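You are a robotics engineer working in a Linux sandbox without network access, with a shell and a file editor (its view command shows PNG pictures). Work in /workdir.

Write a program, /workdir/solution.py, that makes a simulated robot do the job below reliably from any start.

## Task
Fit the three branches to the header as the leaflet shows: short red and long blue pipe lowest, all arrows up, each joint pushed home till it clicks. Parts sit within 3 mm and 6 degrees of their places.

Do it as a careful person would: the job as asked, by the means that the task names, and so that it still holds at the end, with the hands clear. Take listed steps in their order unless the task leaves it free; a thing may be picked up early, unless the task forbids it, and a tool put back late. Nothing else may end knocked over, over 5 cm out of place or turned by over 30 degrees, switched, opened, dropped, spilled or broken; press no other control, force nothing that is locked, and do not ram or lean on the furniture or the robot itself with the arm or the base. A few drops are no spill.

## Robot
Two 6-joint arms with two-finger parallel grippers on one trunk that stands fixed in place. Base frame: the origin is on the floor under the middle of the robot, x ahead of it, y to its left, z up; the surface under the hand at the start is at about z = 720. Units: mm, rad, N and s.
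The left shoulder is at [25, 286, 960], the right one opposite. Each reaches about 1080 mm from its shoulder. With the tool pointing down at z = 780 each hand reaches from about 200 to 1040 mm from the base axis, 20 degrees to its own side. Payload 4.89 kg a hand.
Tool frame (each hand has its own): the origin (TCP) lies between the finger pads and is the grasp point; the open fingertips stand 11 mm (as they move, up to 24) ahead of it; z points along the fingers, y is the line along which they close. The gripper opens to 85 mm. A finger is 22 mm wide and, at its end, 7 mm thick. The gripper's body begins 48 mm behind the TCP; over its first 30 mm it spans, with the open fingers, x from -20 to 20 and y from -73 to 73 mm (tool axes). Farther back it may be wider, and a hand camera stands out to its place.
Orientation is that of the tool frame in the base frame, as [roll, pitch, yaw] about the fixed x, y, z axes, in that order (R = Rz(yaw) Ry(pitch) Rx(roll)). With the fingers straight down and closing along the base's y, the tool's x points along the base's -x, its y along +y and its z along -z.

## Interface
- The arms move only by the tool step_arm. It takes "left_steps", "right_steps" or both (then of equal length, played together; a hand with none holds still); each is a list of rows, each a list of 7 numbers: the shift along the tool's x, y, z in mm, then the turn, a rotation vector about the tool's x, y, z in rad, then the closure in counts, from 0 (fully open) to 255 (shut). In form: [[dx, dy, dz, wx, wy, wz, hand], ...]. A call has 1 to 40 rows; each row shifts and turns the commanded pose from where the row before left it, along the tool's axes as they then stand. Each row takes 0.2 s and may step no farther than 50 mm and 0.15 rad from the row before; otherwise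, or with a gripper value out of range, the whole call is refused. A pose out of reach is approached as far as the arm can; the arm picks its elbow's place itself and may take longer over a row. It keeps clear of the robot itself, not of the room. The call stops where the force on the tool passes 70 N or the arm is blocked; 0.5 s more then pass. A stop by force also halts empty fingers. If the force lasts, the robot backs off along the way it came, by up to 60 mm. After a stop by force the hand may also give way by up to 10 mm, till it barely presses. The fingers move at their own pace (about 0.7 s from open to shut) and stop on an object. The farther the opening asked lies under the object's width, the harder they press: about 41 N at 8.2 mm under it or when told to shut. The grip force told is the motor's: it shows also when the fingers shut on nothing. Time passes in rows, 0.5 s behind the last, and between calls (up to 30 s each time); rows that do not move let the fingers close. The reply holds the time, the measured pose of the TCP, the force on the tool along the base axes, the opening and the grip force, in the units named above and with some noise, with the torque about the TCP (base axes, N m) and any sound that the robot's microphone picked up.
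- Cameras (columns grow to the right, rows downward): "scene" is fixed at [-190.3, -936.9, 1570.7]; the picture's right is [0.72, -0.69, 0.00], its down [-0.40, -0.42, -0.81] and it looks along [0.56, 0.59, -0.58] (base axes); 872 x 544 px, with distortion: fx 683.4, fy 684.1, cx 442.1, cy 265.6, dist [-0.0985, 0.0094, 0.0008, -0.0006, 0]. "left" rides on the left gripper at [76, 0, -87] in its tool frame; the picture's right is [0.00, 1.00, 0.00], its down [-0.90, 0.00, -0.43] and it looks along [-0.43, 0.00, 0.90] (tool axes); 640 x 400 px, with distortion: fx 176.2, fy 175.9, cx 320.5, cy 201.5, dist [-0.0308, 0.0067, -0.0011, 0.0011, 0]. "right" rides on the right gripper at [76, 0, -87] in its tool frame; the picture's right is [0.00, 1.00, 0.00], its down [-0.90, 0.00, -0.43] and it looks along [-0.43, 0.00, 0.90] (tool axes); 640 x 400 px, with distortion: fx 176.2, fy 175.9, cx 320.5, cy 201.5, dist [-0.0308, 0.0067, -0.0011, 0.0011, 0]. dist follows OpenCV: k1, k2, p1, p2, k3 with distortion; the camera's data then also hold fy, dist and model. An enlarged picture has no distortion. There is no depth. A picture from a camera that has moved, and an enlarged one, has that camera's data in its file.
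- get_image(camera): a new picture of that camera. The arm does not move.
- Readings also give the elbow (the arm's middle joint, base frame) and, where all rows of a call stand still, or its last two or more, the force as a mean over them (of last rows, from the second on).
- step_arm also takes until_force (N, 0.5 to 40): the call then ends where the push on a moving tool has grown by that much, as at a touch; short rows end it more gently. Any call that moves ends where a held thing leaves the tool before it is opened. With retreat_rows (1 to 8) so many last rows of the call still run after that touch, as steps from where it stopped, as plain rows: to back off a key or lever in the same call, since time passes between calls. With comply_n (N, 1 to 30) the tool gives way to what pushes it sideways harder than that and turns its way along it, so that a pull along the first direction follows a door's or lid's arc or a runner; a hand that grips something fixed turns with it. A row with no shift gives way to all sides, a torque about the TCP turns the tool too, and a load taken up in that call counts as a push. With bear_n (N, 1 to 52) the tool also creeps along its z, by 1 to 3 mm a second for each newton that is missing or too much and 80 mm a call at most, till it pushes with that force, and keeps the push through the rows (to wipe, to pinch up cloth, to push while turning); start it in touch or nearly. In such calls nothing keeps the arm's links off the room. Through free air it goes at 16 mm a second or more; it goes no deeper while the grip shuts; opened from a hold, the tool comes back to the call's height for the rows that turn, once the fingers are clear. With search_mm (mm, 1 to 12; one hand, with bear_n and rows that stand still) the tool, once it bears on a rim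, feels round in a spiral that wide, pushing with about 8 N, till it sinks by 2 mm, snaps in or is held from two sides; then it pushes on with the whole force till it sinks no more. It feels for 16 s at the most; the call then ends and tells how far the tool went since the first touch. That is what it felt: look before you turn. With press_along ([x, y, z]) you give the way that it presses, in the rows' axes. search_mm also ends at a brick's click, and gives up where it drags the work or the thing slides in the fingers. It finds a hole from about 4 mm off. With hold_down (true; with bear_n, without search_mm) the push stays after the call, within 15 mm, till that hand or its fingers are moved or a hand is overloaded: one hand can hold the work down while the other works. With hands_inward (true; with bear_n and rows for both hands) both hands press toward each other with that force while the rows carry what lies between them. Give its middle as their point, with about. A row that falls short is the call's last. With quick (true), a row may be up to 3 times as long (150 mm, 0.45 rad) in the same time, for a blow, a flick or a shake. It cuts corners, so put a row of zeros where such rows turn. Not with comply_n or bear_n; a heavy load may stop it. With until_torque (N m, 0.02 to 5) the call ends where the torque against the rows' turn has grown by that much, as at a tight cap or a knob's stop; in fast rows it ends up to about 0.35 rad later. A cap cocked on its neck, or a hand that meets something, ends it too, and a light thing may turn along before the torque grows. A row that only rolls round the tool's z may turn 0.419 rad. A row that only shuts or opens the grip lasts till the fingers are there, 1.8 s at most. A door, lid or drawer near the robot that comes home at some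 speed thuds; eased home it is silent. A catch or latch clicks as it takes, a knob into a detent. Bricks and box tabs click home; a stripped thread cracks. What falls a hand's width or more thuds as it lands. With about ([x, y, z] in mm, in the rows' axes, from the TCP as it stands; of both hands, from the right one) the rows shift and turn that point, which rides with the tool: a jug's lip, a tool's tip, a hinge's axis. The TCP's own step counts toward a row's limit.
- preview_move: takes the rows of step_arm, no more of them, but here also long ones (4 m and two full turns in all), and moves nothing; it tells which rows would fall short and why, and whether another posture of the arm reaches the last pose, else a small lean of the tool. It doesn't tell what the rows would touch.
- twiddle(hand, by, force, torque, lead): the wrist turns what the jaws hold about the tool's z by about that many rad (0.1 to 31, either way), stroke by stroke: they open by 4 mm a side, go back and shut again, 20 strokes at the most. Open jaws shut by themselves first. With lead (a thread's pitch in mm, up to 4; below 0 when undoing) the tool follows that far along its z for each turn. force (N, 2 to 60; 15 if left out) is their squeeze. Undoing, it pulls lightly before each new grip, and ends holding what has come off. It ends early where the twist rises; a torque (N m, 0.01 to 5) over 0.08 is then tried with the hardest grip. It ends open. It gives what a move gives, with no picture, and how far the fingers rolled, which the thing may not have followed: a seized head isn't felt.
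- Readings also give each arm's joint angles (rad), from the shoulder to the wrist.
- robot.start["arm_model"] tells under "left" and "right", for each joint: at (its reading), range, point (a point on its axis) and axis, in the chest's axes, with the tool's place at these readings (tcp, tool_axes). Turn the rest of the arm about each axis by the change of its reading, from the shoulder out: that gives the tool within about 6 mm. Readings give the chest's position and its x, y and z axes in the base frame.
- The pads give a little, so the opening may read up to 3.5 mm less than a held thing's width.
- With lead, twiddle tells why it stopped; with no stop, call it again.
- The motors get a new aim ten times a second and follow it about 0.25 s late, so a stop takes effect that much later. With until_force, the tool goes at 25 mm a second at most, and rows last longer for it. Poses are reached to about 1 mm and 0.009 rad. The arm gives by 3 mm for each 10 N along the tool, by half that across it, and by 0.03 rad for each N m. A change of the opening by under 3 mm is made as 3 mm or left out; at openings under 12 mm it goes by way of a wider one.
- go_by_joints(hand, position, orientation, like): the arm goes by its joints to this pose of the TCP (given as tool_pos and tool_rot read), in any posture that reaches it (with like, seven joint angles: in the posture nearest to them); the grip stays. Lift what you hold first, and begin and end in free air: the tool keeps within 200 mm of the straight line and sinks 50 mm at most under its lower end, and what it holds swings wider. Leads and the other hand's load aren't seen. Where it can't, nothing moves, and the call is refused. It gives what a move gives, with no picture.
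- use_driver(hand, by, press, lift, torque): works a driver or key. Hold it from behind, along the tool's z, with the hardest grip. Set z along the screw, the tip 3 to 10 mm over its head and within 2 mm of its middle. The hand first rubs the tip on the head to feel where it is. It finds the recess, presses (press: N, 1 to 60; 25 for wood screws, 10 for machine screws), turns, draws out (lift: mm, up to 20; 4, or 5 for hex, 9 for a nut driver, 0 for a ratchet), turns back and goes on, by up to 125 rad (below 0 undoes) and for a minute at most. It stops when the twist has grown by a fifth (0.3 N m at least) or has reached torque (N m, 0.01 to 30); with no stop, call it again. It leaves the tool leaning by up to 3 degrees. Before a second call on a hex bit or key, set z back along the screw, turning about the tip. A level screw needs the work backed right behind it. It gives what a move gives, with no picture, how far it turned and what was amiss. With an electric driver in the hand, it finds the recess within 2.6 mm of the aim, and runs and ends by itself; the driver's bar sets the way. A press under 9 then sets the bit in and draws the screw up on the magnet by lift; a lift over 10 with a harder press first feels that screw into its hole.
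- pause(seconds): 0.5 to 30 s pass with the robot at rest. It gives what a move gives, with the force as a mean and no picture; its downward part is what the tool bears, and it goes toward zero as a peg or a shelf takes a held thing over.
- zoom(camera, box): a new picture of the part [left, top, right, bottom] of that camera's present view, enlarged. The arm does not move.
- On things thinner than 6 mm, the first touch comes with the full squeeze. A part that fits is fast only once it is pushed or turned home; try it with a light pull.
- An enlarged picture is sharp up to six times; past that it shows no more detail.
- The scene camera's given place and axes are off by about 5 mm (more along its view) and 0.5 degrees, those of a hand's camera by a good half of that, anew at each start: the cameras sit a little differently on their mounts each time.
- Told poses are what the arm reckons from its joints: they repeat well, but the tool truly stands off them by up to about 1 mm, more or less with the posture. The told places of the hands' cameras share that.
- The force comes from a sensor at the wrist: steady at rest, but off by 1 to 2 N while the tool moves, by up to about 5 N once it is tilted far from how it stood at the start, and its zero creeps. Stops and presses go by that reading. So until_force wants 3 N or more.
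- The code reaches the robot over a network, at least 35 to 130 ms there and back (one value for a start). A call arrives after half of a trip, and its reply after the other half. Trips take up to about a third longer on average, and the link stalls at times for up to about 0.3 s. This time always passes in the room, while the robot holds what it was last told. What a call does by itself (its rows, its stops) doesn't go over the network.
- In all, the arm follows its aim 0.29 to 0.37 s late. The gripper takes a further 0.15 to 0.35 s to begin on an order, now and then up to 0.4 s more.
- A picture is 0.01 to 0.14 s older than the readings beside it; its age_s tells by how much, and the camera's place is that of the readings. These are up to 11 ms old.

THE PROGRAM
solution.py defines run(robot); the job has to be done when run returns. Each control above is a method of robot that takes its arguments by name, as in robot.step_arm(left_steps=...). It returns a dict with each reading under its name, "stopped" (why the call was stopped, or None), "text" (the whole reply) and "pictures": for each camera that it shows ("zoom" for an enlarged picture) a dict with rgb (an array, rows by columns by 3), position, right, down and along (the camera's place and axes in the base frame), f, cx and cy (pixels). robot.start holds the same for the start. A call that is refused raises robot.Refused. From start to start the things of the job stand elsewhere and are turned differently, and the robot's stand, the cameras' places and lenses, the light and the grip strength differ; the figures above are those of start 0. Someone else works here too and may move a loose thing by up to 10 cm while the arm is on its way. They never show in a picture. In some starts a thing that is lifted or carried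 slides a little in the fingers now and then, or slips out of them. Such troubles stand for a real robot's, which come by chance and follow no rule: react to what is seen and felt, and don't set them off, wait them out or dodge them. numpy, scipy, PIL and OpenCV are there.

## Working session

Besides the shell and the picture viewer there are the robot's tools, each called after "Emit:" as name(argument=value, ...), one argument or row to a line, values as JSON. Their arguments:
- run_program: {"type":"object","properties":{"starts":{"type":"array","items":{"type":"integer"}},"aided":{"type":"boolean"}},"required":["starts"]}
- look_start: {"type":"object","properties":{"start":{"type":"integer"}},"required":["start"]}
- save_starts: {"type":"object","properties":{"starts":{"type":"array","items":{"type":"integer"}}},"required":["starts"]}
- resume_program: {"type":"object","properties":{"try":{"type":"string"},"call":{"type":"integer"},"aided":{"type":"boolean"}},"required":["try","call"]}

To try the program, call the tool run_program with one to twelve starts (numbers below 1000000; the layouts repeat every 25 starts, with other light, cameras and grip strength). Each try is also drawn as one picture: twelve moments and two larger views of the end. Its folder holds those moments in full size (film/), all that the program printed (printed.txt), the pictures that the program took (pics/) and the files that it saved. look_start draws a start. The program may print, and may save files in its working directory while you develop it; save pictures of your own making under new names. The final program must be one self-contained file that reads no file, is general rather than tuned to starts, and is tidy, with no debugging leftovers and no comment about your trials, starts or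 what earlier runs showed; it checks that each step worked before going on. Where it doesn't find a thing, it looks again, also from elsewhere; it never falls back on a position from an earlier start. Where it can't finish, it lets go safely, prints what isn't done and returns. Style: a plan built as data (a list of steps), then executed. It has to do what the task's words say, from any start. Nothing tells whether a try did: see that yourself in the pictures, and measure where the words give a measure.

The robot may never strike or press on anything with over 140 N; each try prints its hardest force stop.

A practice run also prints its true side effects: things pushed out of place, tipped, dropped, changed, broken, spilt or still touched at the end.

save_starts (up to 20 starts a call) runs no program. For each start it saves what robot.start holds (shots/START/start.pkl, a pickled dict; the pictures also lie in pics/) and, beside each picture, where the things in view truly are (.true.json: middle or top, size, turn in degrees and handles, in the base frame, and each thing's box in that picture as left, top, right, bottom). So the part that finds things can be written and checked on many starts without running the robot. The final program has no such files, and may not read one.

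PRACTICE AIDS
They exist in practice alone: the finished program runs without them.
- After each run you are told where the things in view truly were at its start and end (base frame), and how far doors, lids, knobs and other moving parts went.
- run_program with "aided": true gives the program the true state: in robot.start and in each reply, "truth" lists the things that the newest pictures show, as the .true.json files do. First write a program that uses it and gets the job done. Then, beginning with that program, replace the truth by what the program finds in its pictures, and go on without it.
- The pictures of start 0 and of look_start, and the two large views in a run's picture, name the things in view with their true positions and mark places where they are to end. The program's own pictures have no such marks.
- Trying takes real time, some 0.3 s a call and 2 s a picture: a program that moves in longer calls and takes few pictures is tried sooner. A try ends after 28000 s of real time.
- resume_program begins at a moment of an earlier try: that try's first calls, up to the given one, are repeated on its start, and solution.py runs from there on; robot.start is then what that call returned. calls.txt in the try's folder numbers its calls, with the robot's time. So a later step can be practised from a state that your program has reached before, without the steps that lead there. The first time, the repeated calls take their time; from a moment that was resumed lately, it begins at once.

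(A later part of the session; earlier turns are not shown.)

View /workdir/runs/002_start0/pics/003_zoom.png

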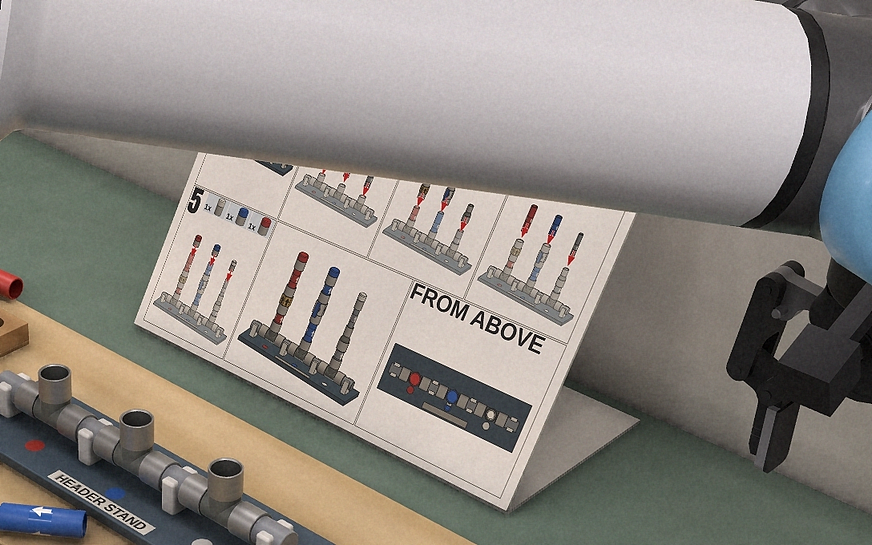

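View /workdir/runs/002_start0/pics/004_zoom.png

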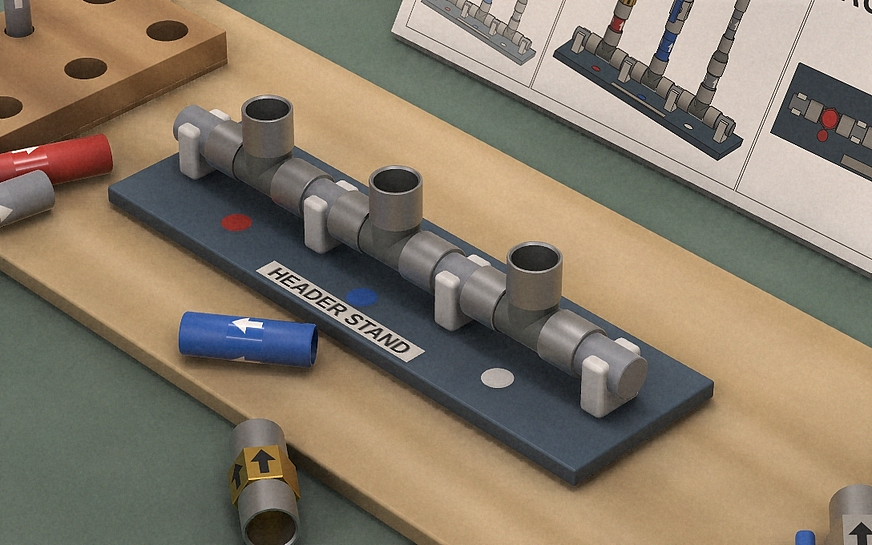

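View /workdir/runs/002_start0/pics/006_zoom.png

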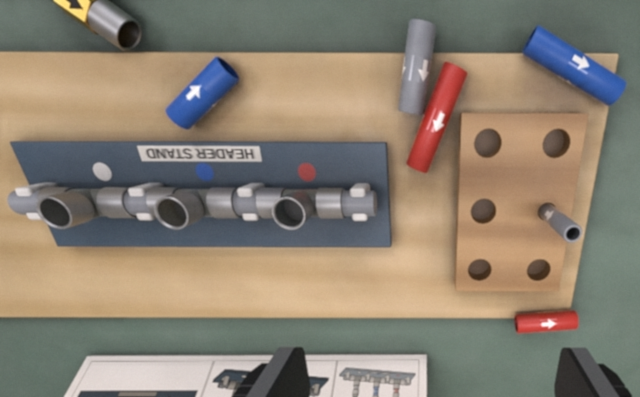

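View /workdir/runs/002_start0/film.png

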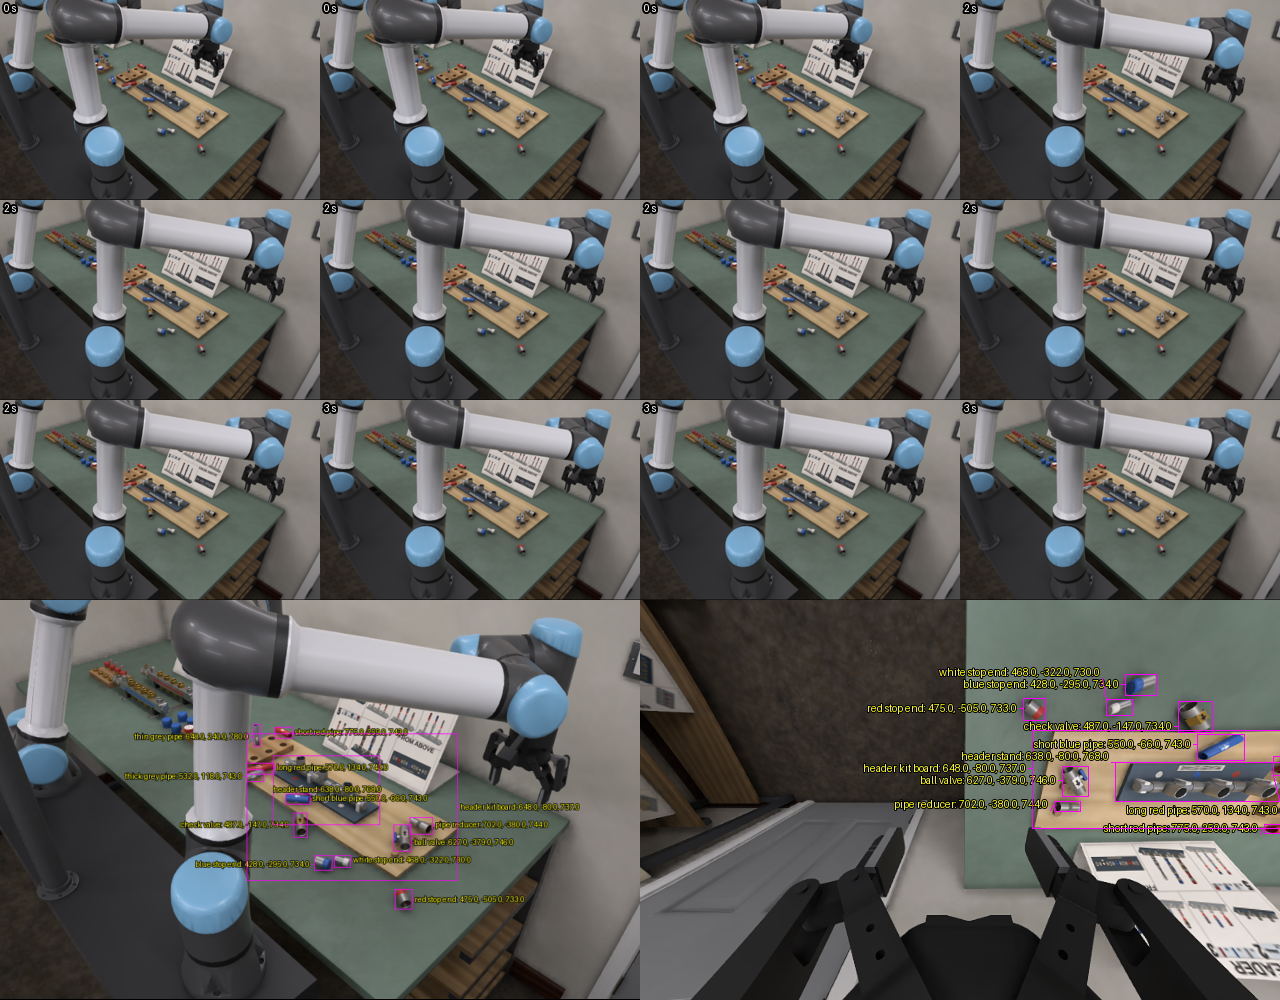

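```bash
cd /workdir; cat > solution.py <<'E'
import numpy as np
from scipy.spatial.transform import Rotation as Rot
def pose(r,h):
    return np.array(r[h+'_tool_pos']), Rot.from_euler('xyz', r[h+'_tool_rot']).as_matrix()
def move(robot,r,h,p,R,g=0):
    p0,R0=pose(r,h)
    rv=Rot.from_matrix(R0.T@R).as_rotvec()
    n=int(max(np.linalg.norm(p-p0)/45,np.linalg.norm(rv)/0.14))+1
    rows=[];Rc=R0
    for i in range(n):
        rows.append(list(Rc.T@(p-p0)/n)+list(rv/n)+[g])
        Rc=Rc@Rot.from_rotvec(rv/n).as_matrix()
    return robot.step_arm(**{h+'_steps':[[float(x) for x in q] for q in rows]})
def run(robot):
    r=robot.start
    R=np.diag([-1.,1,-1])
    r=move(robot,r,'right',np.array([400,-700,1000.]),R)
    robot.get_image(camera='scene')
    robot.zoom(camera='scene', box=[440,80,660,280])
    R2=Rot.from_euler('y',-0.25).as_matrix()@R@Rot.from_euler('z',np.pi*0.999).as_matrix()
    r=move(robot,r,'left',np.array([640,-80,1000.]),R)
    robot.get_image(camera='left')
    r=move(robot,r,'left',np.array([700,-80,1000.]),Rot.from_euler('y',-0.9).as_matrix()@R)
    robot.get_image(camera='left')
    for b in [[160,0,480,200],[200,0,330,90],[310,0,440,90],[200,70,330,160],[310,70,440,160],[200,140,330,230],[310,140,440,230]]:
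        robot.zoom(camera='left', box=b)
E
python3 - <<'E'
import json,glob
for s in range(12):
    T={}
    for c in ['scene','left','right']:
        for t in json.load(open(f'shots/{s}/pics/000_{c}.true.json'))['things']: T[t['name']]=t
    print('--',s, json.load(open(f'shots/{s}/pics/000_scene.json'))['position'])
    for n in sorted(T):
        t=T[n]; print('  ',n,t['centre'],t['size'],t['yaw'],t['tilt'])
E
```

```text
-- 0 [-190.3, -936.9, 1570.7]
   air vent [610.0, 424.0, 762.0] [29.0, 29.0, 57.0] -90.0 0
   ball valve [627.0, -379.0, 746.0] [28.0, 45.0, 74.0] 130.0 90
   blue stop end [428.0, -295.0, 734.0] [27.0, 27.0, 36.0] 19.0 90
   blue thermometer [548.0, 424.0, 743.0] [40.0, 40.0, 34.0] -90.0 0
   check valve [487.0, -147.0, 734.0] [28.0, 32.0, 68.0] 144.0 90
   header kit board [648.0, -80.0, 737.0] [740.0, 260.0, 34.0] -90.0 0
   header stand [638.0, -80.0, 768.0] [340.0, 100.0, 72.0] -90.0 0
   long blue pipe [530.0, 250.0, 743.0] [22.0, 22.0, 88.0] -26.0 90
   long red pipe [570.0, 134.0, 743.0] [22.0, 22.0, 88.0] -113.0 90
   pipe reducer [702.0, -380.0, 744.0] [27.0, 27.0, 57.0] 23.0 96
   red stop end [475.0, -505.0, 733.0] [27.0, 27.0, 36.0] -33.0 90
   short blue pipe [550.0, -66.0, 743.0] [22.0, 22.0, 66.0] 36.0 90
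   short red pipe [775.0, 259.0, 743.0] [22.0, 22.0, 66.0] 6.0 90
   thick grey pipe [532.0, 118.0, 743.0] [22.0, 22.0, 66.0] 81.0 90
   thin grey pipe [648.0, 240.0, 780.0] [15.0, 15.0, 88.0] -90.0 0
   white stop end [468.0, -322.0, 730.0] [20.0, 20.0, 36.0] -158.0 90
-- 1 [119.2, -699.5, 1920.7]
   air vent [510.0, 524.0, 762.0] [29.0, 29.0, 57.0] -90.0 0
   ball valve [522.0, -370.0, 734.0] [28.0, 45.0, 74.0] -89.0 90
   blue stop end [445.0, -63.0, 746.0] [27.0, 27.0, 36.0] -137.0 90
   check valve [586.0, -324.0, 746.0] [28.0, 32.0, 68.0] 176.0 90
   header kit board [548.0, 20.0, 737.0] [740.0, 260.0, 34.0] -90.0 0
   header stand [538.0, 20.0, 768.0] [340.0, 100.0, 72.0] -90.0 0
   leaflet [824.0, -10.0, 853.0] [420.0, 193.0, 265.0] -92.0 0
   long blue pipe [617.0, 474.0, 731.0] [22.0, 22.0, 88.0] 79.0 90
   long red pipe [448.0, 53.0, 743.0] [22.0, 22.0, 88.0] 162.0 90
   pipe reducer [615.0, -432.0, 733.0] [27.0, 27.0, 57.0] -100.0 96
   red stop end [792.0, -241.0, 734.0] [27.0, 27.0, 36.0] 18.0 90
   short blue pipe [676.0, 276.0, 743.0] [22.0, 22.0, 66.0] -164.0 90
   short red pipe [712.0, 324.0, 731.0] [22.0, 22.0, 66.0] 23.0 90
   thick grey pipe [530.0, 380.0, 743.0] [22.0, 22.0, 66.0] -99.0 90
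   thin grey pipe [548.0, 340.0, 780.0] [15.0, 15.0, 88.0] -90.0 0
   white stop end [462.0, -281.0, 742.0] [20.0, 20.0, 36.0] 127.0 90
-- 2 [129.4, -797.0, 1470.5]
   air vent [510.0, 546.0, 762.0] [29.0, 29.0, 57.0] -90.0 0
   ball valve [394.0, -386.0, 739.0] [28.0, 45.0, 74.0] 162.0 90
   blue stop end [662.0, -467.0, 734.0] [27.0, 27.0, 36.0] 126.0 90
   blue thermometer [448.0, 474.0, 743.0] [40.0, 40.0, 34.0] -90.0 0
   check valve [430.0, -193.0, 746.0] [28.0, 32.0, 68.0] 167.0 90
   long blue pipe [658.0, 197.0, 743.0] [22.0, 22.0, 88.0] -175.0 90
   long red pipe [461.0, 145.0, 743.0] [22.0, 22.0, 88.0] -161.0 90
   pipe reducer [633.0, -295.0, 745.0] [27.0, 27.0, 57.0] 123.0 96
   red stop end [389.0, -150.0, 734.0] [27.0, 27.0, 36.0] 170.0 90
   short blue pipe [421.0, 54.0, 743.0] [22.0, 22.0, 66.0] 0.0 90
   short red pipe [647.0, 319.0, 743.0] [22.0, 22.0, 66.0] -116.0 90
   square parts block [479.0, 510.0, 733.0] [120.0, 110.0, 26.0] -90.0 0
   thick grey pipe [451.0, 300.0, 743.0] [22.0, 22.0, 66.0] 0.0 90
   thin grey pipe [548.0, 290.0, 780.0] [15.0, 15.0, 88.0] -90.0 0
   white stop end [436.0, -59.0, 742.0] [20.0, 20.0, 36.0] -126.0 90
-- 3 [131.7, -696.2, 1417.7]
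   air vent [610.0, 474.0, 762.0] [29.0, 29.0, 57.0] -90.0 0
   ball valve [794.0, -299.0, 742.0] [28.0, 45.0, 74.0] -23.0 103
   blue stop end [717.0, -423.0, 733.0] [27.0, 27.0, 36.0] -102.0 90
   check valve [663.0, -328.0, 746.0] [28.0, 32.0, 68.0] 177.0 90
   header kit board [648.0, -30.0, 737.0] [740.0, 260.0, 34.0] -90.0 0
   header stand [638.0, -30.0, 768.0] [340.0, 100.0, 72.0] -90.0 0
   leaflet [905.0, -7.0, 853.0] [420.0, 193.0, 265.0] -92.0 0
   long blue pipe [528.0, 317.0, 743.0] [22.0, 22.0, 88.0] -53.0 90
   long red pipe [537.0, 203.0, 743.0] [22.0, 22.0, 88.0] 3.0 90
   pipe reducer [571.0, -277.0, 745.0] [27.0, 27.0, 57.0] 33.0 96
   red stop end [468.0, -346.0, 733.0] [27.0, 27.0, 36.0] 147.0 90
   short blue pipe [545.0, 82.0, 743.0] [22.0, 22.0, 66.0] -44.0 90
   short red pipe [763.0, 262.0, 743.0] [22.0, 22.0, 66.0] -14.0 90
   thick grey pipe [592.0, 175.0, 743.0] [22.0, 22.0, 66.0] -116.0 90
   thin grey pipe [648.0, 290.0, 780.0] [15.0, 15.0, 88.0] -90.0 0
   white stop end [616.0, -320.0, 742.0] [20.0, 20.0, 36.0] 176.0 90
-- 4 [226.4, 669.5, 1460.1]
   ball valve [722.0, -323.0, 746.0] [28.0, 45.0, 74.0] -47.0 90
   blue stop end [475.0, -332.0, 746.0] [27.0, 27.0, 36.0] -94.0 90
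   check valve [440.0, 18.0, 734.0] [28.0, 32.0, 68.0] 168.0 90
   header kit board [598.0, 20.0, 737.0] [740.0, 260.0, 34.0] -90.0 0
   header stand [588.0, 20.0, 768.0] [340.0, 100.0, 72.0] -90.0 0
   long blue pipe [720.0, 337.0, 743.0] [22.0, 22.0, 88.0] 139.0 90
   long red pipe [481.0, 271.0, 743.0] [22.0, 22.0, 88.0] 31.0 90
   pipe reducer [591.0, -360.0, 739.0] [27.0, 27.0, 57.0] -33.0 77
   red stop end [514.0, -393.0, 734.0] [27.0, 27.0, 36.0] 175.0 90
   short blue pipe [715.0, 264.0, 743.0] [22.0, 22.0, 66.0] -29.0 90
   short red pipe [474.0, 157.0, 743.0] [22.0, 22.0, 66.0] -120.0 90
   thick grey pipe [481.0, 85.0, 743.0] [22.0, 22.0, 66.0] 36.0 90
   thin grey pipe [598.0, 340.0, 780.0] [15.0, 15.0, 88.0] -90.0 0
   white stop end [494.0, -122.0, 742.0] [20.0, 20.0, 36.0] -14.0 90
-- 5 [172.1, -1112.4, 1222.8]
   air vent [510.0, 646.0, 762.0] [29.0, 29.0, 57.0] -90.0 0
   ball valve [606.0, -282.0, 746.0] [28.0, 45.0, 74.0] 117.0 90
   blue stop end [509.0, -180.0, 746.0] [27.0, 27.0, 36.0] -15.0 90
   blue thermometer [448.0, 574.0, 743.0] [40.0, 40.0, 34.0] -90.0 0
   check valve [449.0, 50.0, 746.0] [28.0, 32.0, 68.0] 179.0 90
   leaflet [821.0, 96.0, 853.0] [420.0, 193.0, 265.0] -87.0 0
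   long blue pipe [588.0, 512.0, 731.0] [22.0, 22.0, 88.0] -90.0 90
   long red pipe [670.0, 393.0, 743.0] [22.0, 22.0, 88.0] -30.0 90
   pipe reducer [437.0, -255.0, 745.0] [27.0, 27.0, 57.0] -86.0 96
   red stop end [674.0, -196.0, 746.0] [27.0, 27.0, 36.0] -73.0 90
   short blue pipe [662.0, 337.0, 743.0] [22.0, 22.0, 66.0] 143.0 90
   short red pipe [450.0, 203.0, 743.0] [22.0, 22.0, 66.0] -104.0 90
   thick grey pipe [435.0, 351.0, 743.0] [22.0, 22.0, 66.0] -160.0 90
   thin grey pipe [548.0, 390.0, 780.0] [15.0, 15.0, 88.0] -90.0 0
   white stop end [449.0, -214.0, 742.0] [20.0, 20.0, 36.0] -114.0 90
-- 6 [246.6, 724.2, 1476.0]
   air vent [560.0, 474.0, 762.0] [29.0, 29.0, 57.0] -90.0 0
   ball valve [626.0, -366.0, 747.0] [28.0, 45.0, 74.0] -86.0 90
   blue stop end [495.0, -311.0, 746.0] [27.0, 27.0, 36.0] -128.0 90
   check valve [538.0, -397.0, 746.0] [28.0, 32.0, 68.0] -107.0 90
   header kit board [598.0, -30.0, 737.0] [740.0, 260.0, 34.0] -90.0 0
   header stand [588.0, -30.0, 768.0] [340.0, 100.0, 72.0] -90.0 0
   leaflet [875.0, 13.0, 853.0] [420.0, 193.0, 265.0] -93.0 0
   long blue pipe [502.0, 367.0, 731.0] [22.0, 22.0, 88.0] 86.0 90
   long red pipe [482.0, 189.0, 743.0] [22.0, 22.0, 88.0] 157.0 90
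   pipe reducer [799.0, -378.0, 733.0] [27.0, 27.0, 57.0] -170.0 96
   red stop end [511.0, -157.0, 746.0] [27.0, 27.0, 36.0] -93.0 90
   short blue pipe [607.0, 359.0, 738.0] [22.0, 22.0, 66.0] 45.0 76
   short red pipe [420.0, 80.0, 731.0] [22.0, 22.0, 66.0] 54.0 90
   thick grey pipe [650.0, 338.0, 743.0] [22.0, 22.0, 66.0] -97.0 90
   thin grey pipe [598.0, 290.0, 780.0] [15.0, 15.0, 88.0] -90.0 0
   white stop end [556.0, -317.0, 742.0] [20.0, 20.0, 36.0] -68.0 90
-- 7 [120.5, -704.0, 1416.7]
   air vent [610.0, 524.0, 762.0] [29.0, 29.0, 57.0] -90.0 0
   ball valve [554.0, -242.0, 746.0] [28.0, 45.0, 74.0] 99.0 90
   blue stop end [544.0, -108.0, 746.0] [27.0, 27.0, 36.0] -32.0 90
   check valve [486.0, -196.0, 734.0] [28.0, 32.0, 68.0] -139.0 90
   header kit board [648.0, 20.0, 737.0] [740.0, 260.0, 34.0] -90.0 0
   header stand [638.0, 20.0, 768.0] [340.0, 100.0, 72.0] -90.0 0
   leaflet [910.0, -87.0, 853.0] [420.0, 193.0, 265.0] -91.0 0
   long blue pipe [760.0, 417.0, 731.0] [22.0, 22.0, 88.0] 74.0 90
   long red pipe [555.0, 381.0, 743.0] [22.0, 22.0, 88.0] -91.0 90
   pipe reducer [606.0, -427.0, 733.0] [27.0, 27.0, 57.0] -36.0 96
   red stop end [522.0, -301.0, 746.0] [27.0, 27.0, 36.0] 165.0 90
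   short blue pipe [542.0, 111.0, 743.0] [22.0, 22.0, 66.0] 68.0 90
   short red pipe [704.0, 404.0, 731.0] [22.0, 22.0, 66.0] 86.0 90
   thick grey pipe [432.0, 295.0, 731.0] [22.0, 22.0, 66.0] 177.0 90
   thin grey pipe [648.0, 340.0, 780.0] [15.0, 15.0, 88.0] -90.0 0
   white stop end [703.0, -340.0, 742.0] [20.0, 20.0, 36.0] -172.0 90
-- 8 [167.5, -793.8, 1386.2]
   air vent [660.0, 474.0, 762.0] [29.0, 29.0, 57.0] -90.0 0
   ball valve [764.0, -257.0, 746.0] [28.0, 45.0, 74.0] -159.0 90
   blue stop end [531.0, -333.0, 734.0] [27.0, 27.0, 36.0] 152.0 90
   blue thermometer [598.0, 474.0, 743.0] [40.0, 40.0, 34.0] -90.0 0
   check valve [821.0, -329.0, 746.0] [28.0, 32.0, 68.0] 3.0 90
   header kit board [698.0, -30.0, 737.0] [740.0, 260.0, 34.0] -90.0 0
   header stand [688.0, -30.0, 768.0] [340.0, 100.0, 72.0] -90.0 0
   long blue pipe [821.0, 264.0, 743.0] [22.0, 22.0, 88.0] -135.0 90
   long red pipe [606.0, -13.0, 743.0] [22.0, 22.0, 88.0] -31.0 90
   pipe reducer [790.0, -439.0, 733.0] [27.0, 27.0, 57.0] -107.0 96
   red stop end [659.0, -511.0, 734.0] [27.0, 27.0, 36.0] -128.0 90
   short blue pipe [608.0, 352.0, 740.0] [22.0, 22.0, 66.0] 52.0 73
   short red pipe [808.0, 374.0, 731.0] [22.0, 22.0, 66.0] 65.0 90
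   thick grey pipe [663.0, 175.0, 743.0] [22.0, 22.0, 66.0] -99.0 90
   thin grey pipe [698.0, 290.0, 780.0] [15.0, 15.0, 88.0] -90.0 0
   white stop end [589.0, -166.0, 742.0] [20.0, 20.0, 36.0] -64.0 90
-- 9 [114.1, 721.3, 1446.7]
   air vent [560.0, 574.0, 762.0] [29.0, 29.0, 57.0] -90.0 0
   ball valve [716.0, -266.0, 746.0] [28.0, 45.0, 74.0] 112.0 90
   blue stop end [469.0, -18.0, 746.0] [27.0, 27.0, 36.0] -43.0 90
   check valve [624.0, -350.0, 734.0] [28.0, 32.0, 68.0] 70.0 90
   header kit board [598.0, 70.0, 737.0] [740.0, 260.0, 34.0] -90.0 0
   header stand [588.0, 70.0, 768.0] [340.0, 100.0, 72.0] -90.0 0
   leaflet [868.0, 70.0, 853.0] [420.0, 193.0, 265.0] -90.0 0
   long blue pipe [716.0, 345.0, 743.0] [22.0, 22.0, 88.0] 146.0 90
   long red pipe [375.0, 446.0, 731.0] [22.0, 22.0, 88.0] -177.0 90
   pipe reducer [741.0, -182.0, 739.0] [27.0, 27.0, 57.0] 59.0 78
   red stop end [557.0, -166.0, 746.0] [27.0, 27.0, 36.0] 158.0 90
   short blue pipe [484.0, 182.0, 743.0] [22.0, 22.0, 66.0] -44.0 90
   short red pipe [748.0, 280.0, 738.0] [22.0, 22.0, 66.0] -68.0 77
   thick grey pipe [488.0, 293.0, 743.0] [22.0, 22.0, 66.0] 6.0 90
   thin grey pipe [598.0, 390.0, 780.0] [15.0, 15.0, 88.0] -90.0 0
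   white stop end [483.0, -106.0, 742.0] [20.0, 20.0, 36.0] 56.0 90
-- 10 [365.7, 14.5, 1843.9]
   air vent [610.0, 546.0, 762.0] [29.0, 29.0, 57.0] -90.0 0
   ball valve [527.0, -398.0, 746.0] [28.0, 45.0, 74.0] -113.0 90
   blue stop end [666.0, -276.0, 746.0] [27.0, 27.0, 36.0] -113.0 90
   blue thermometer [548.0, 474.0, 743.0] [40.0, 40.0, 34.0] -90.0 0
   check valve [825.0, -337.0, 734.0] [28.0, 32.0, 68.0] 26.0 90
   long blue pipe [520.0, 64.0, 743.0] [22.0, 22.0, 88.0] 172.0 90
   long red pipe [563.0, 129.0, 743.0] [22.0, 22.0, 88.0] -7.0 90
   pipe reducer [745.0, -271.0, 745.0] [27.0, 27.0, 57.0] -154.0 96
   red stop end [690.0, -442.0, 738.0] [27.0, 27.0, 36.0] -74.0 180
   short blue pipe [697.0, 389.0, 731.0] [22.0, 22.0, 66.0] -111.0 90
   short red pipe [769.0, 460.0, 731.0] [22.0, 22.0, 66.0] -118.0 90
   square parts block [579.0, 510.0, 733.0] [120.0, 110.0, 26.0] -90.0 0
   thick grey pipe [539.0, 229.0, 743.0] [22.0, 22.0, 66.0] 159.0 90
   thin grey pipe [648.0, 290.0, 780.0] [15.0, 15.0, 88.0] -90.0 0
   white stop end [551.0, -116.0, 742.0] [20.0, 20.0, 36.0] -115.0 90
-- 11 [188.2, -591.9, 1446.4]
   air vent [610.0, 574.0, 762.0] [29.0, 29.0, 57.0] -90.0 0
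   ball valve [494.0, -75.0, 739.0] [28.0, 45.0, 74.0] 160.0 90
   blue stop end [594.0, -148.0, 746.0] [27.0, 27.0, 36.0] 131.0 90
   blue thermometer [548.0, 574.0, 743.0] [40.0, 40.0, 34.0] -90.0 0
   check valve [546.0, -333.0, 734.0] [28.0, 32.0, 68.0] -94.0 90
   long blue pipe [763.0, 377.0, 743.0] [22.0, 22.0, 88.0] -22.0 90
   long red pipe [522.0, 409.0, 743.0] [22.0, 22.0, 88.0] -161.0 90
   pipe reducer [767.0, -229.0, 745.0] [27.0, 27.0, 57.0] -54.0 96
   red stop end [534.0, 56.0, 746.0] [27.0, 27.0, 36.0] -90.0 90
   red thermometer [548.0, 646.0, 743.0] [40.0, 40.0, 34.0] -90.0 0
   short blue pipe [545.0, 276.0, 743.0] [22.0, 22.0, 66.0] -23.0 90
   short red pipe [533.0, 323.0, 743.0] [22.0, 22.0, 66.0] -38.0 90
   square parts block [579.0, 610.0, 733.0] [120.0, 110.0, 26.0] -90.0 0
   thick grey pipe [656.0, 528.0, 731.0] [22.0, 22.0, 66.0] 69.0 90
   thin grey pipe [648.0, 390.0, 780.0] [15.0, 15.0, 88.0] -90.0 0
   white stop end [612.0, -213.0, 742.0] [20.0, 20.0, 36.0] -89.0 90
```

Emit:
run_program(
  starts=[0],
  aided=true,
)

```text
start 0: the program ran to its end; ended at 8 s after 14 calls; force stops 0; side effects: none; picture: runs/003_start0/film.png
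truly, at the start (base frame, mm): short red pipe middle [775.0, 259.0, 743.0], turned 6.0 degrees; check valve middle [487.0, -147.0, 734.0], turned 144.0 degrees; long red pipe middle [570.0, 134.0, 743.0], turned -113.0 degrees; red stop end middle [475.0, -505.0, 733.0], turned -33.0 degrees; long blue pipe middle [530.0, 250.0, 743.0], turned -26.0 degrees; ball valve middle [627.0, -379.0, 746.0], turned 130.0 degrees; short blue pipe middle [550.0, -66.0, 743.0], turned 36.0 degrees; blue stop end middle [428.0, -295.0, 734.0], turned 19.0 degrees; thick grey pipe middle [532.0, 118.0, 743.0], turned 81.0 degrees; pipe reducer middle [702.0, -380.0, 744.0], turned 23.0 degrees; thin grey pipe middle [648.0, 240.0, 780.0], turned -90.0 degrees; white stop end middle [468.0, -322.0, 730.0], turned -158.0 degrees; header kit board middle [648.0, -80.0, 737.0], turned -90.0 degrees; header stand middle [638.0, -80.0, 768.0], turned -90.0 degrees; air vent middle [610.0, 424.0, 762.0], turned -90.0 degrees; blue thermometer middle [548.0, 424.0, 743.0], turned -90.0 degrees
truly, at the end (base frame, mm): short red pipe middle [775.0, 259.0, 743.0], turned 6.0 degrees; check valve middle [487.0, -147.0, 734.0], turned 144.0 degrees; long red pipe middle [570.0, 134.0, 743.0], turned -113.0 degrees; red stop end middle [475.0, -505.0, 733.0], turned -33.0 degrees; ball valve middle [627.0, -379.0, 746.0], turned 130.0 degrees; short blue pipe middle [550.0, -66.0, 743.0], turned 36.0 degrees; blue stop end middle [428.0, -295.0, 734.0], turned 19.0 degrees; thick grey pipe middle [532.0, 118.0, 743.0], turned 81.0 degrees; pipe reducer middle [702.0, -380.0, 744.0], turned 23.0 degrees; thin grey pipe middle [648.0, 240.0, 780.0], turned -90.0 degrees; white stop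 end middle [468.0, -322.0, 730.0], turned -158.0 degrees; header stand middle [638.0, -80.0, 768.0], turned -90.0 degrees; header kit board middle [648.0, -80.0, 737.0], turned -90.0 degrees; leaflet middle [931.0, -84.0, 853.0], turned -90.0 degrees
```

```bash
cd /workdir; ls runs/003_start0/pics/*.png; cat > mont.py <<'E'
import sys,cv2,numpy as np
out=sys.argv[1]; cols=int(sys.argv[2]); w=int(sys.argv[3]); fs=sys.argv[4:]
ims=[]
for f in fs:
    im=cv2.imread(f); im=cv2.resize(im,(w,int(im.shape[0]*w/im.shape[1])),interpolation=cv2.INTER_AREA)
    cv2.putText(im,'/'.join(f.split('/')[-3:]).replace('pics/','').replace('.png',''),(2,12),0,0.42,(0,255,255),1); ims.append(im)
h=max(i.shape[0] for i in ims)
ims=[np.pad(i,((0,h-i.shape[0]),(0,0),(0,0))) for i in ims]
while len(ims)%cols: ims.append(ims[0]*0)
cv2.imwrite(out,np.vstack([np.hstack(ims[i:i+cols]) for i in range(0,len(ims),cols)]))
E
mkdir -p v; python3 mont.py v/a.png 2 640 runs/003_start0/pics/00[3-8]*.png
```

```text
runs/003_start0/pics/000_left.png
runs/003_start0/pics/000_right.png
runs/003_start0/pics/000_scene.png
runs/003_start0/pics/002_scene.png
runs/003_start0/pics/003_zoom.png
runs/003_start0/pics/005_left.png
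runs/003_start0/pics/007_left.png
runs/003_start0/pics/008_zoom.png
runs/003_start0/pics/010_zoom.png
runs/003_start0/pics/011_zoom.png
runs/003_start0/pics/012_zoom.png
runs/003_start0/pics/013_zoom.png
runs/003_start0/pics/014_zoom.png
runs/003_start0/pics/015_zoom.png
```

View /workdir/v/a.png

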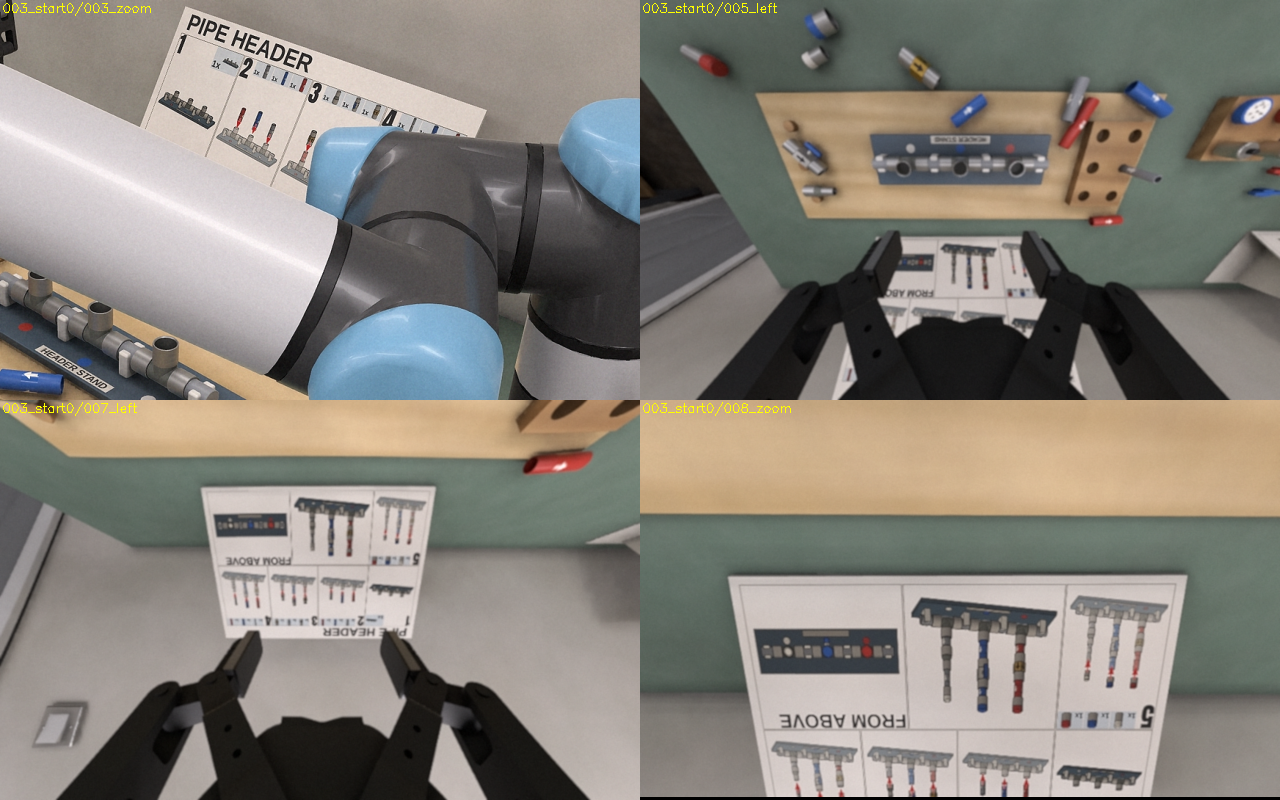

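```bash
cd /workdir; python3 - <<'E'
s=open('solution.py').read()
s=s[:s.index('def run')]+'''
def run(robot):
    r=robot.start
    R=np.diag([-1.,1,-1])
    r=move(robot,r,'right',np.array([500,-600,1000.]),R)
    r=move(robot,r,'left',np.array([640,-84,1000.]),R)
    R2=Rot.from_euler('y',-0.7).as_matrix()@R
    r=move(robot,r,'left',np.array([830,-84,950.]),R2)
    robot.get_image(camera='left')
    for y in [20,90,160]:
        for x in [130,220,310,400]:
            robot.zoom(camera='left', box=[x,y,x+112,y+70])
'''
open('solution.py','w').write(s)
E
```

```text
(no output)
```

Emit:
run_program(
  starts=[0],
)

```text
start 0: the program ran to its end; ended at 8 s after 16 calls; force stops 0; side effects: none; picture: runs/004_start0/film.png
truly, at the start (base frame, mm): short red pipe middle [775.0, 259.0, 743.0], turned 6.0 degrees; check valve middle [487.0, -147.0, 734.0], turned 144.0 degrees; long red pipe middle [570.0, 134.0, 743.0], turned -113.0 degrees; red stop end middle [475.0, -505.0, 733.0], turned -33.0 degrees; long blue pipe middle [530.0, 250.0, 743.0], turned -26.0 degrees; ball valve middle [627.0, -379.0, 746.0], turned 130.0 degrees; short blue pipe middle [550.0, -66.0, 743.0], turned 36.0 degrees; blue stop end middle [428.0, -295.0, 734.0], turned 19.0 degrees; thick grey pipe middle [532.0, 118.0, 743.0], turned 81.0 degrees; pipe reducer middle [702.0, -380.0, 744.0], turned 23.0 degrees; thin grey pipe middle [648.0, 240.0, 780.0], turned -90.0 degrees; white stop end middle [468.0, -322.0, 730.0], turned -158.0 degrees; header kit board middle [648.0, -80.0, 737.0], turned -90.0 degrees; header stand middle [638.0, -80.0, 768.0], turned -90.0 degrees; air vent middle [610.0, 424.0, 762.0], turned -90.0 degrees;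 blue thermometer middle [548.0, 424.0, 743.0], turned -90.0 degrees
truly, at the end (base frame, mm): short red pipe middle [775.0, 259.0, 743.0], turned 6.0 degrees; check valve middle [487.0, -147.0, 734.0], turned 144.0 degrees; long red pipe middle [570.0, 134.0, 743.0], turned -113.0 degrees; red stop end middle [475.0, -505.0, 733.0], turned -33.0 degrees; long blue pipe middle [530.0, 250.0, 743.0], turned -26.0 degrees; ball valve middle [627.0, -379.0, 746.0], turned 130.0 degrees; short blue pipe middle [550.0, -66.0, 743.0], turned 36.0 degrees; blue stop end middle [428.0, -295.0, 734.0], turned 19.0 degrees; thick grey pipe middle [532.0, 118.0, 743.0], turned 81.0 degrees; pipe reducer middle [702.0, -380.0, 744.0], turned 23.0 degrees; thin grey pipe middle [648.0, 240.0, 780.0], turned -90.0 degrees; white stop end middle [468.0, -322.0, 730.0], turned -158.0 degrees; leaflet middle [931.0, -84.0, 853.0], turned -90.0 degrees; header stand middle [638.0, -80.0, 768.0], turned -90.0 degrees; header kit board middle [648.0, -80.0, 737.0], turned -90.0 degrees
```

```bash
cd /workdir; ls runs/004_start0/pics/*.png | wc -l; python3 - <<'E'
import cv2,numpy as np,json,glob
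fs=sorted(glob.glob('runs/004_start0/pics/*zoom.png'))
# one upright mosaic in the camera's plane
out=np.zeros((1400,2400,3),np.uint8)
for f in fs:
    j=json.load(open(f.replace('png','json'))); im=cv2.imread(f)
    F=900
    k=F/j['f']
    M=np.array([[-k,0,1200+k*j['cx']],[0,-k,250+k*j['cy']]])
    w=cv2.warpAffine(im,M,(2400,1400)); m=cv2.warpAffine(np.ones(im.shape[:2],np.uint8),M,(2400,1400),flags=0)
    m=cv2.erode(m,np.ones((5,5)))
    out[m>0]=w[m>0]
cv2.imwrite('v/leaf.png',out[100:1200,200:2200])
E
```

```text
16
```

View /workdir/v/leaf.png

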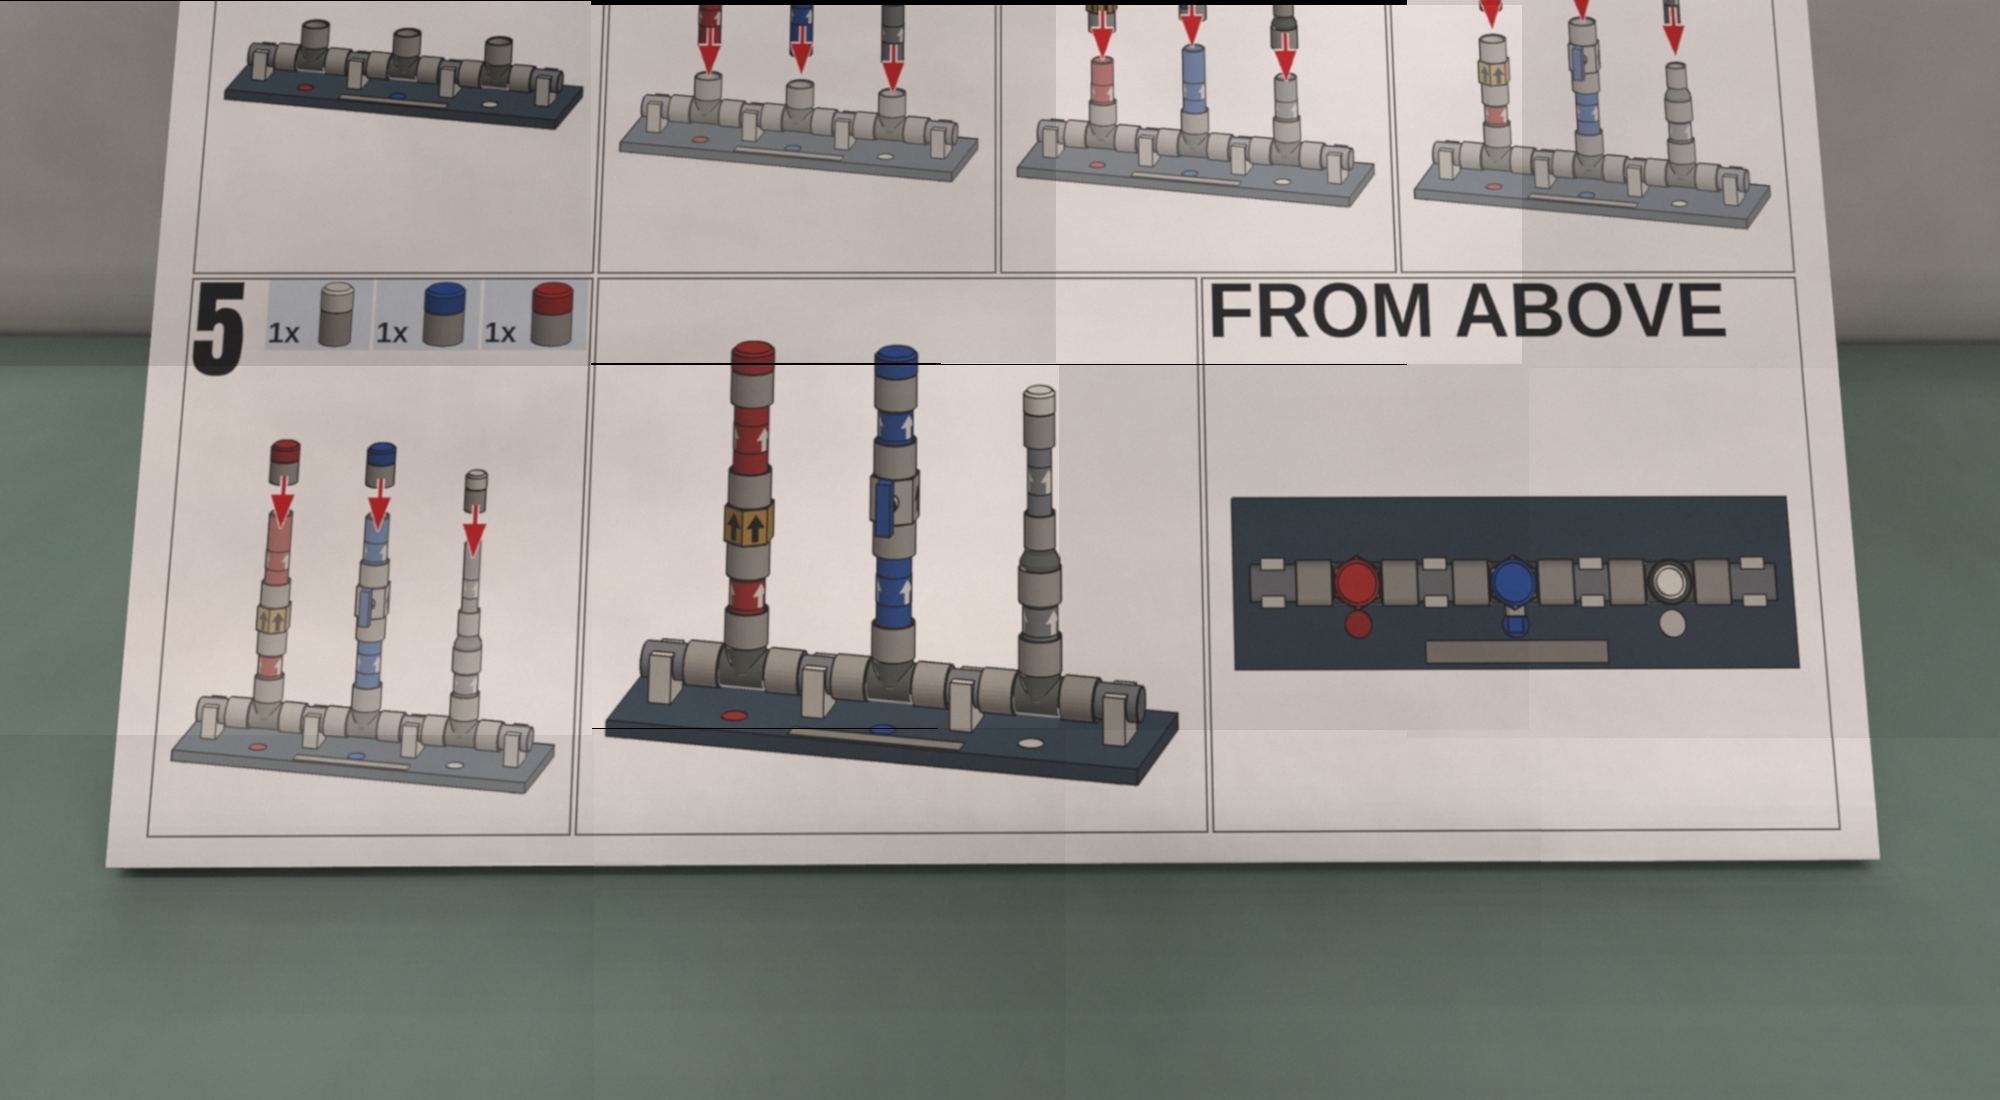

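```bash
cd /workdir; python3 mont.py v/a.png 3 620 shots/{0,1,2,3,4,5,6,7,8,9,10,11}/pics/000_scene.png;  python3 mont.py v/b.png 3 620 shots/{0,1,2,3,4,5,6,7,8,9,10,11}/pics/000_left.png
python3 - <<'E'
import pickle
for i in range(12):
    s=pickle.load(open(f'shots/{i}/start.pkl','rb'))
    p=s['pictures']['left'];q=s['pictures']['right']
    print(i,s['left_tool_pos'],s['left_tool_rot'],s['right_tool_pos'],s['chest position'],s['arm_model']['left']['point'][0],p['f'],q['f'],p['rgb'].shape,p['position']-s['left_tool_pos'],p['along'])
E
```

```text
0 [643.3, 130.6, 1006.7] [-3.141, 0.001, 3.14] [566.8, -417.3, 1063.4] [-0.0, -0.0, 960.1] [60.0, 420.0, 0.0] 176.2 176.2 (400, 640, 3) [-76.5  -0.1  87.1] [ 0.4307 -0.0011 -0.9025]
1 [523.9, 199.7, 1038.8] [-3.142, 0.0, -3.14] [665.3, -353.8, 1028.6] [-0.0, -0.2, 959.9] [60.0, 420.0, 0.0] 176.2 176.2 (400, 640, 3) [-76.7  -0.4  87.3] [ 4.309e-01  5.000e-04 -9.024e-01]
2 [613.9, 302.5, 1014.7] [-3.141, 0.0, 3.142] [508.7, -235.5, 1070.9] [0.1, -0.0, 960.0] [60.0, 420.0, 0.0] 176.2 176.2 (400, 640, 3) [-76.9   0.   87.3] [ 4.305e-01 -4.000e-04 -9.025e-01]
3 [664.7, 199.0, 1050.2] [-3.141, 0.0, -3.141] [573.2, -362.3, 1085.7] [0.1, 0.0, 959.9] [60.0, 420.0, 0.0] 176.2 176.2 (400, 640, 3) [-75.8  -0.2  87.4] [ 0.4296 -0.0014 -0.9031]
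4 [534.7, 168.0, 1088.8] [-3.14, 0.0, -3.136] [567.3, -326.7, 1044.1] [-0.2, 0.1, 959.8] [60.0, 420.0, 0.0] 176.2 176.2 (400, 640, 3) [-76.2  -0.3  87.2] [ 0.4297  0.0013 -0.9029]
5 [686.7, 405.1, 1078.0] [-3.142, 0.0, 3.14] [707.9, -276.8, 1000.0] [-0.1, -0.1, 960.1] [60.0, 420.0, 0.0] 176.2 176.2 (400, 640, 3) [-76.2  -0.6  87.3] [ 4.307e-01 -4.000e-04 -9.025e-01]
6 [530.7, 180.0, 1086.9] [3.142, -0.002, 3.141] [703.0, -314.5, 1016.9] [-0.1, -0.1, 960.0] [60.0, 420.0, 0.0] 176.2 176.2 (400, 640, 3) [-76.    0.2  87.7] [ 0.4292  0.0016 -0.9031]
7 [589.5, 196.2, 1058.0] [-3.141, -0.002, -3.14] [619.9, -355.7, 1008.9] [-0.1, 0.0, 959.9] [60.0, 420.0, 0.0] 176.2 176.2 (400, 640, 3) [-76.   -0.2  87.8] [ 4.288e-01  7.000e-04 -9.034e-01]
8 [636.7, 210.1, 987.2] [3.141, 0.002, 3.14] [660.0, -261.9, 1004.0] [0.0, -0.1, 960.0] [60.0, 420.0, 0.0] 176.2 176.2 (400, 640, 3) [-76.6   0.3  87.4] [ 4.313e-01 -8.000e-04 -9.022e-01]
9 [648.4, 277.3, 1008.7] [-3.141, 0.0, 3.141] [544.4, -132.2, 1092.3] [-0.1, -0.0, 959.9] [60.0, 420.0, 0.0] 176.2 176.2 (400, 640, 3) [-76.5  -0.4  87.4] [ 0.4307 -0.0018 -0.9025]
10 [585.6, 312.1, 1030.2] [-3.142, 0.002, 3.14] [660.0, -321.2, 1045.5] [0.1, 0.0, 960.1] [60.0, 420.0, 0.0] 176.2 176.2 (400, 640, 3) [-76.5  -0.3  87.2] [ 0.4321 -0.0024 -0.9018]
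11 [482.9, 376.6, 1013.0] [3.141, 0.0, -3.14] [544.4, -134.9, 1084.7] [0.0, -0.1, 960.0] [60.0, 420.0, 0.0] 176.2 176.2 (400, 640, 3) [-76.2   0.1  87.2] [ 4.306e-01 -8.000e-04 -9.025e-01]
```

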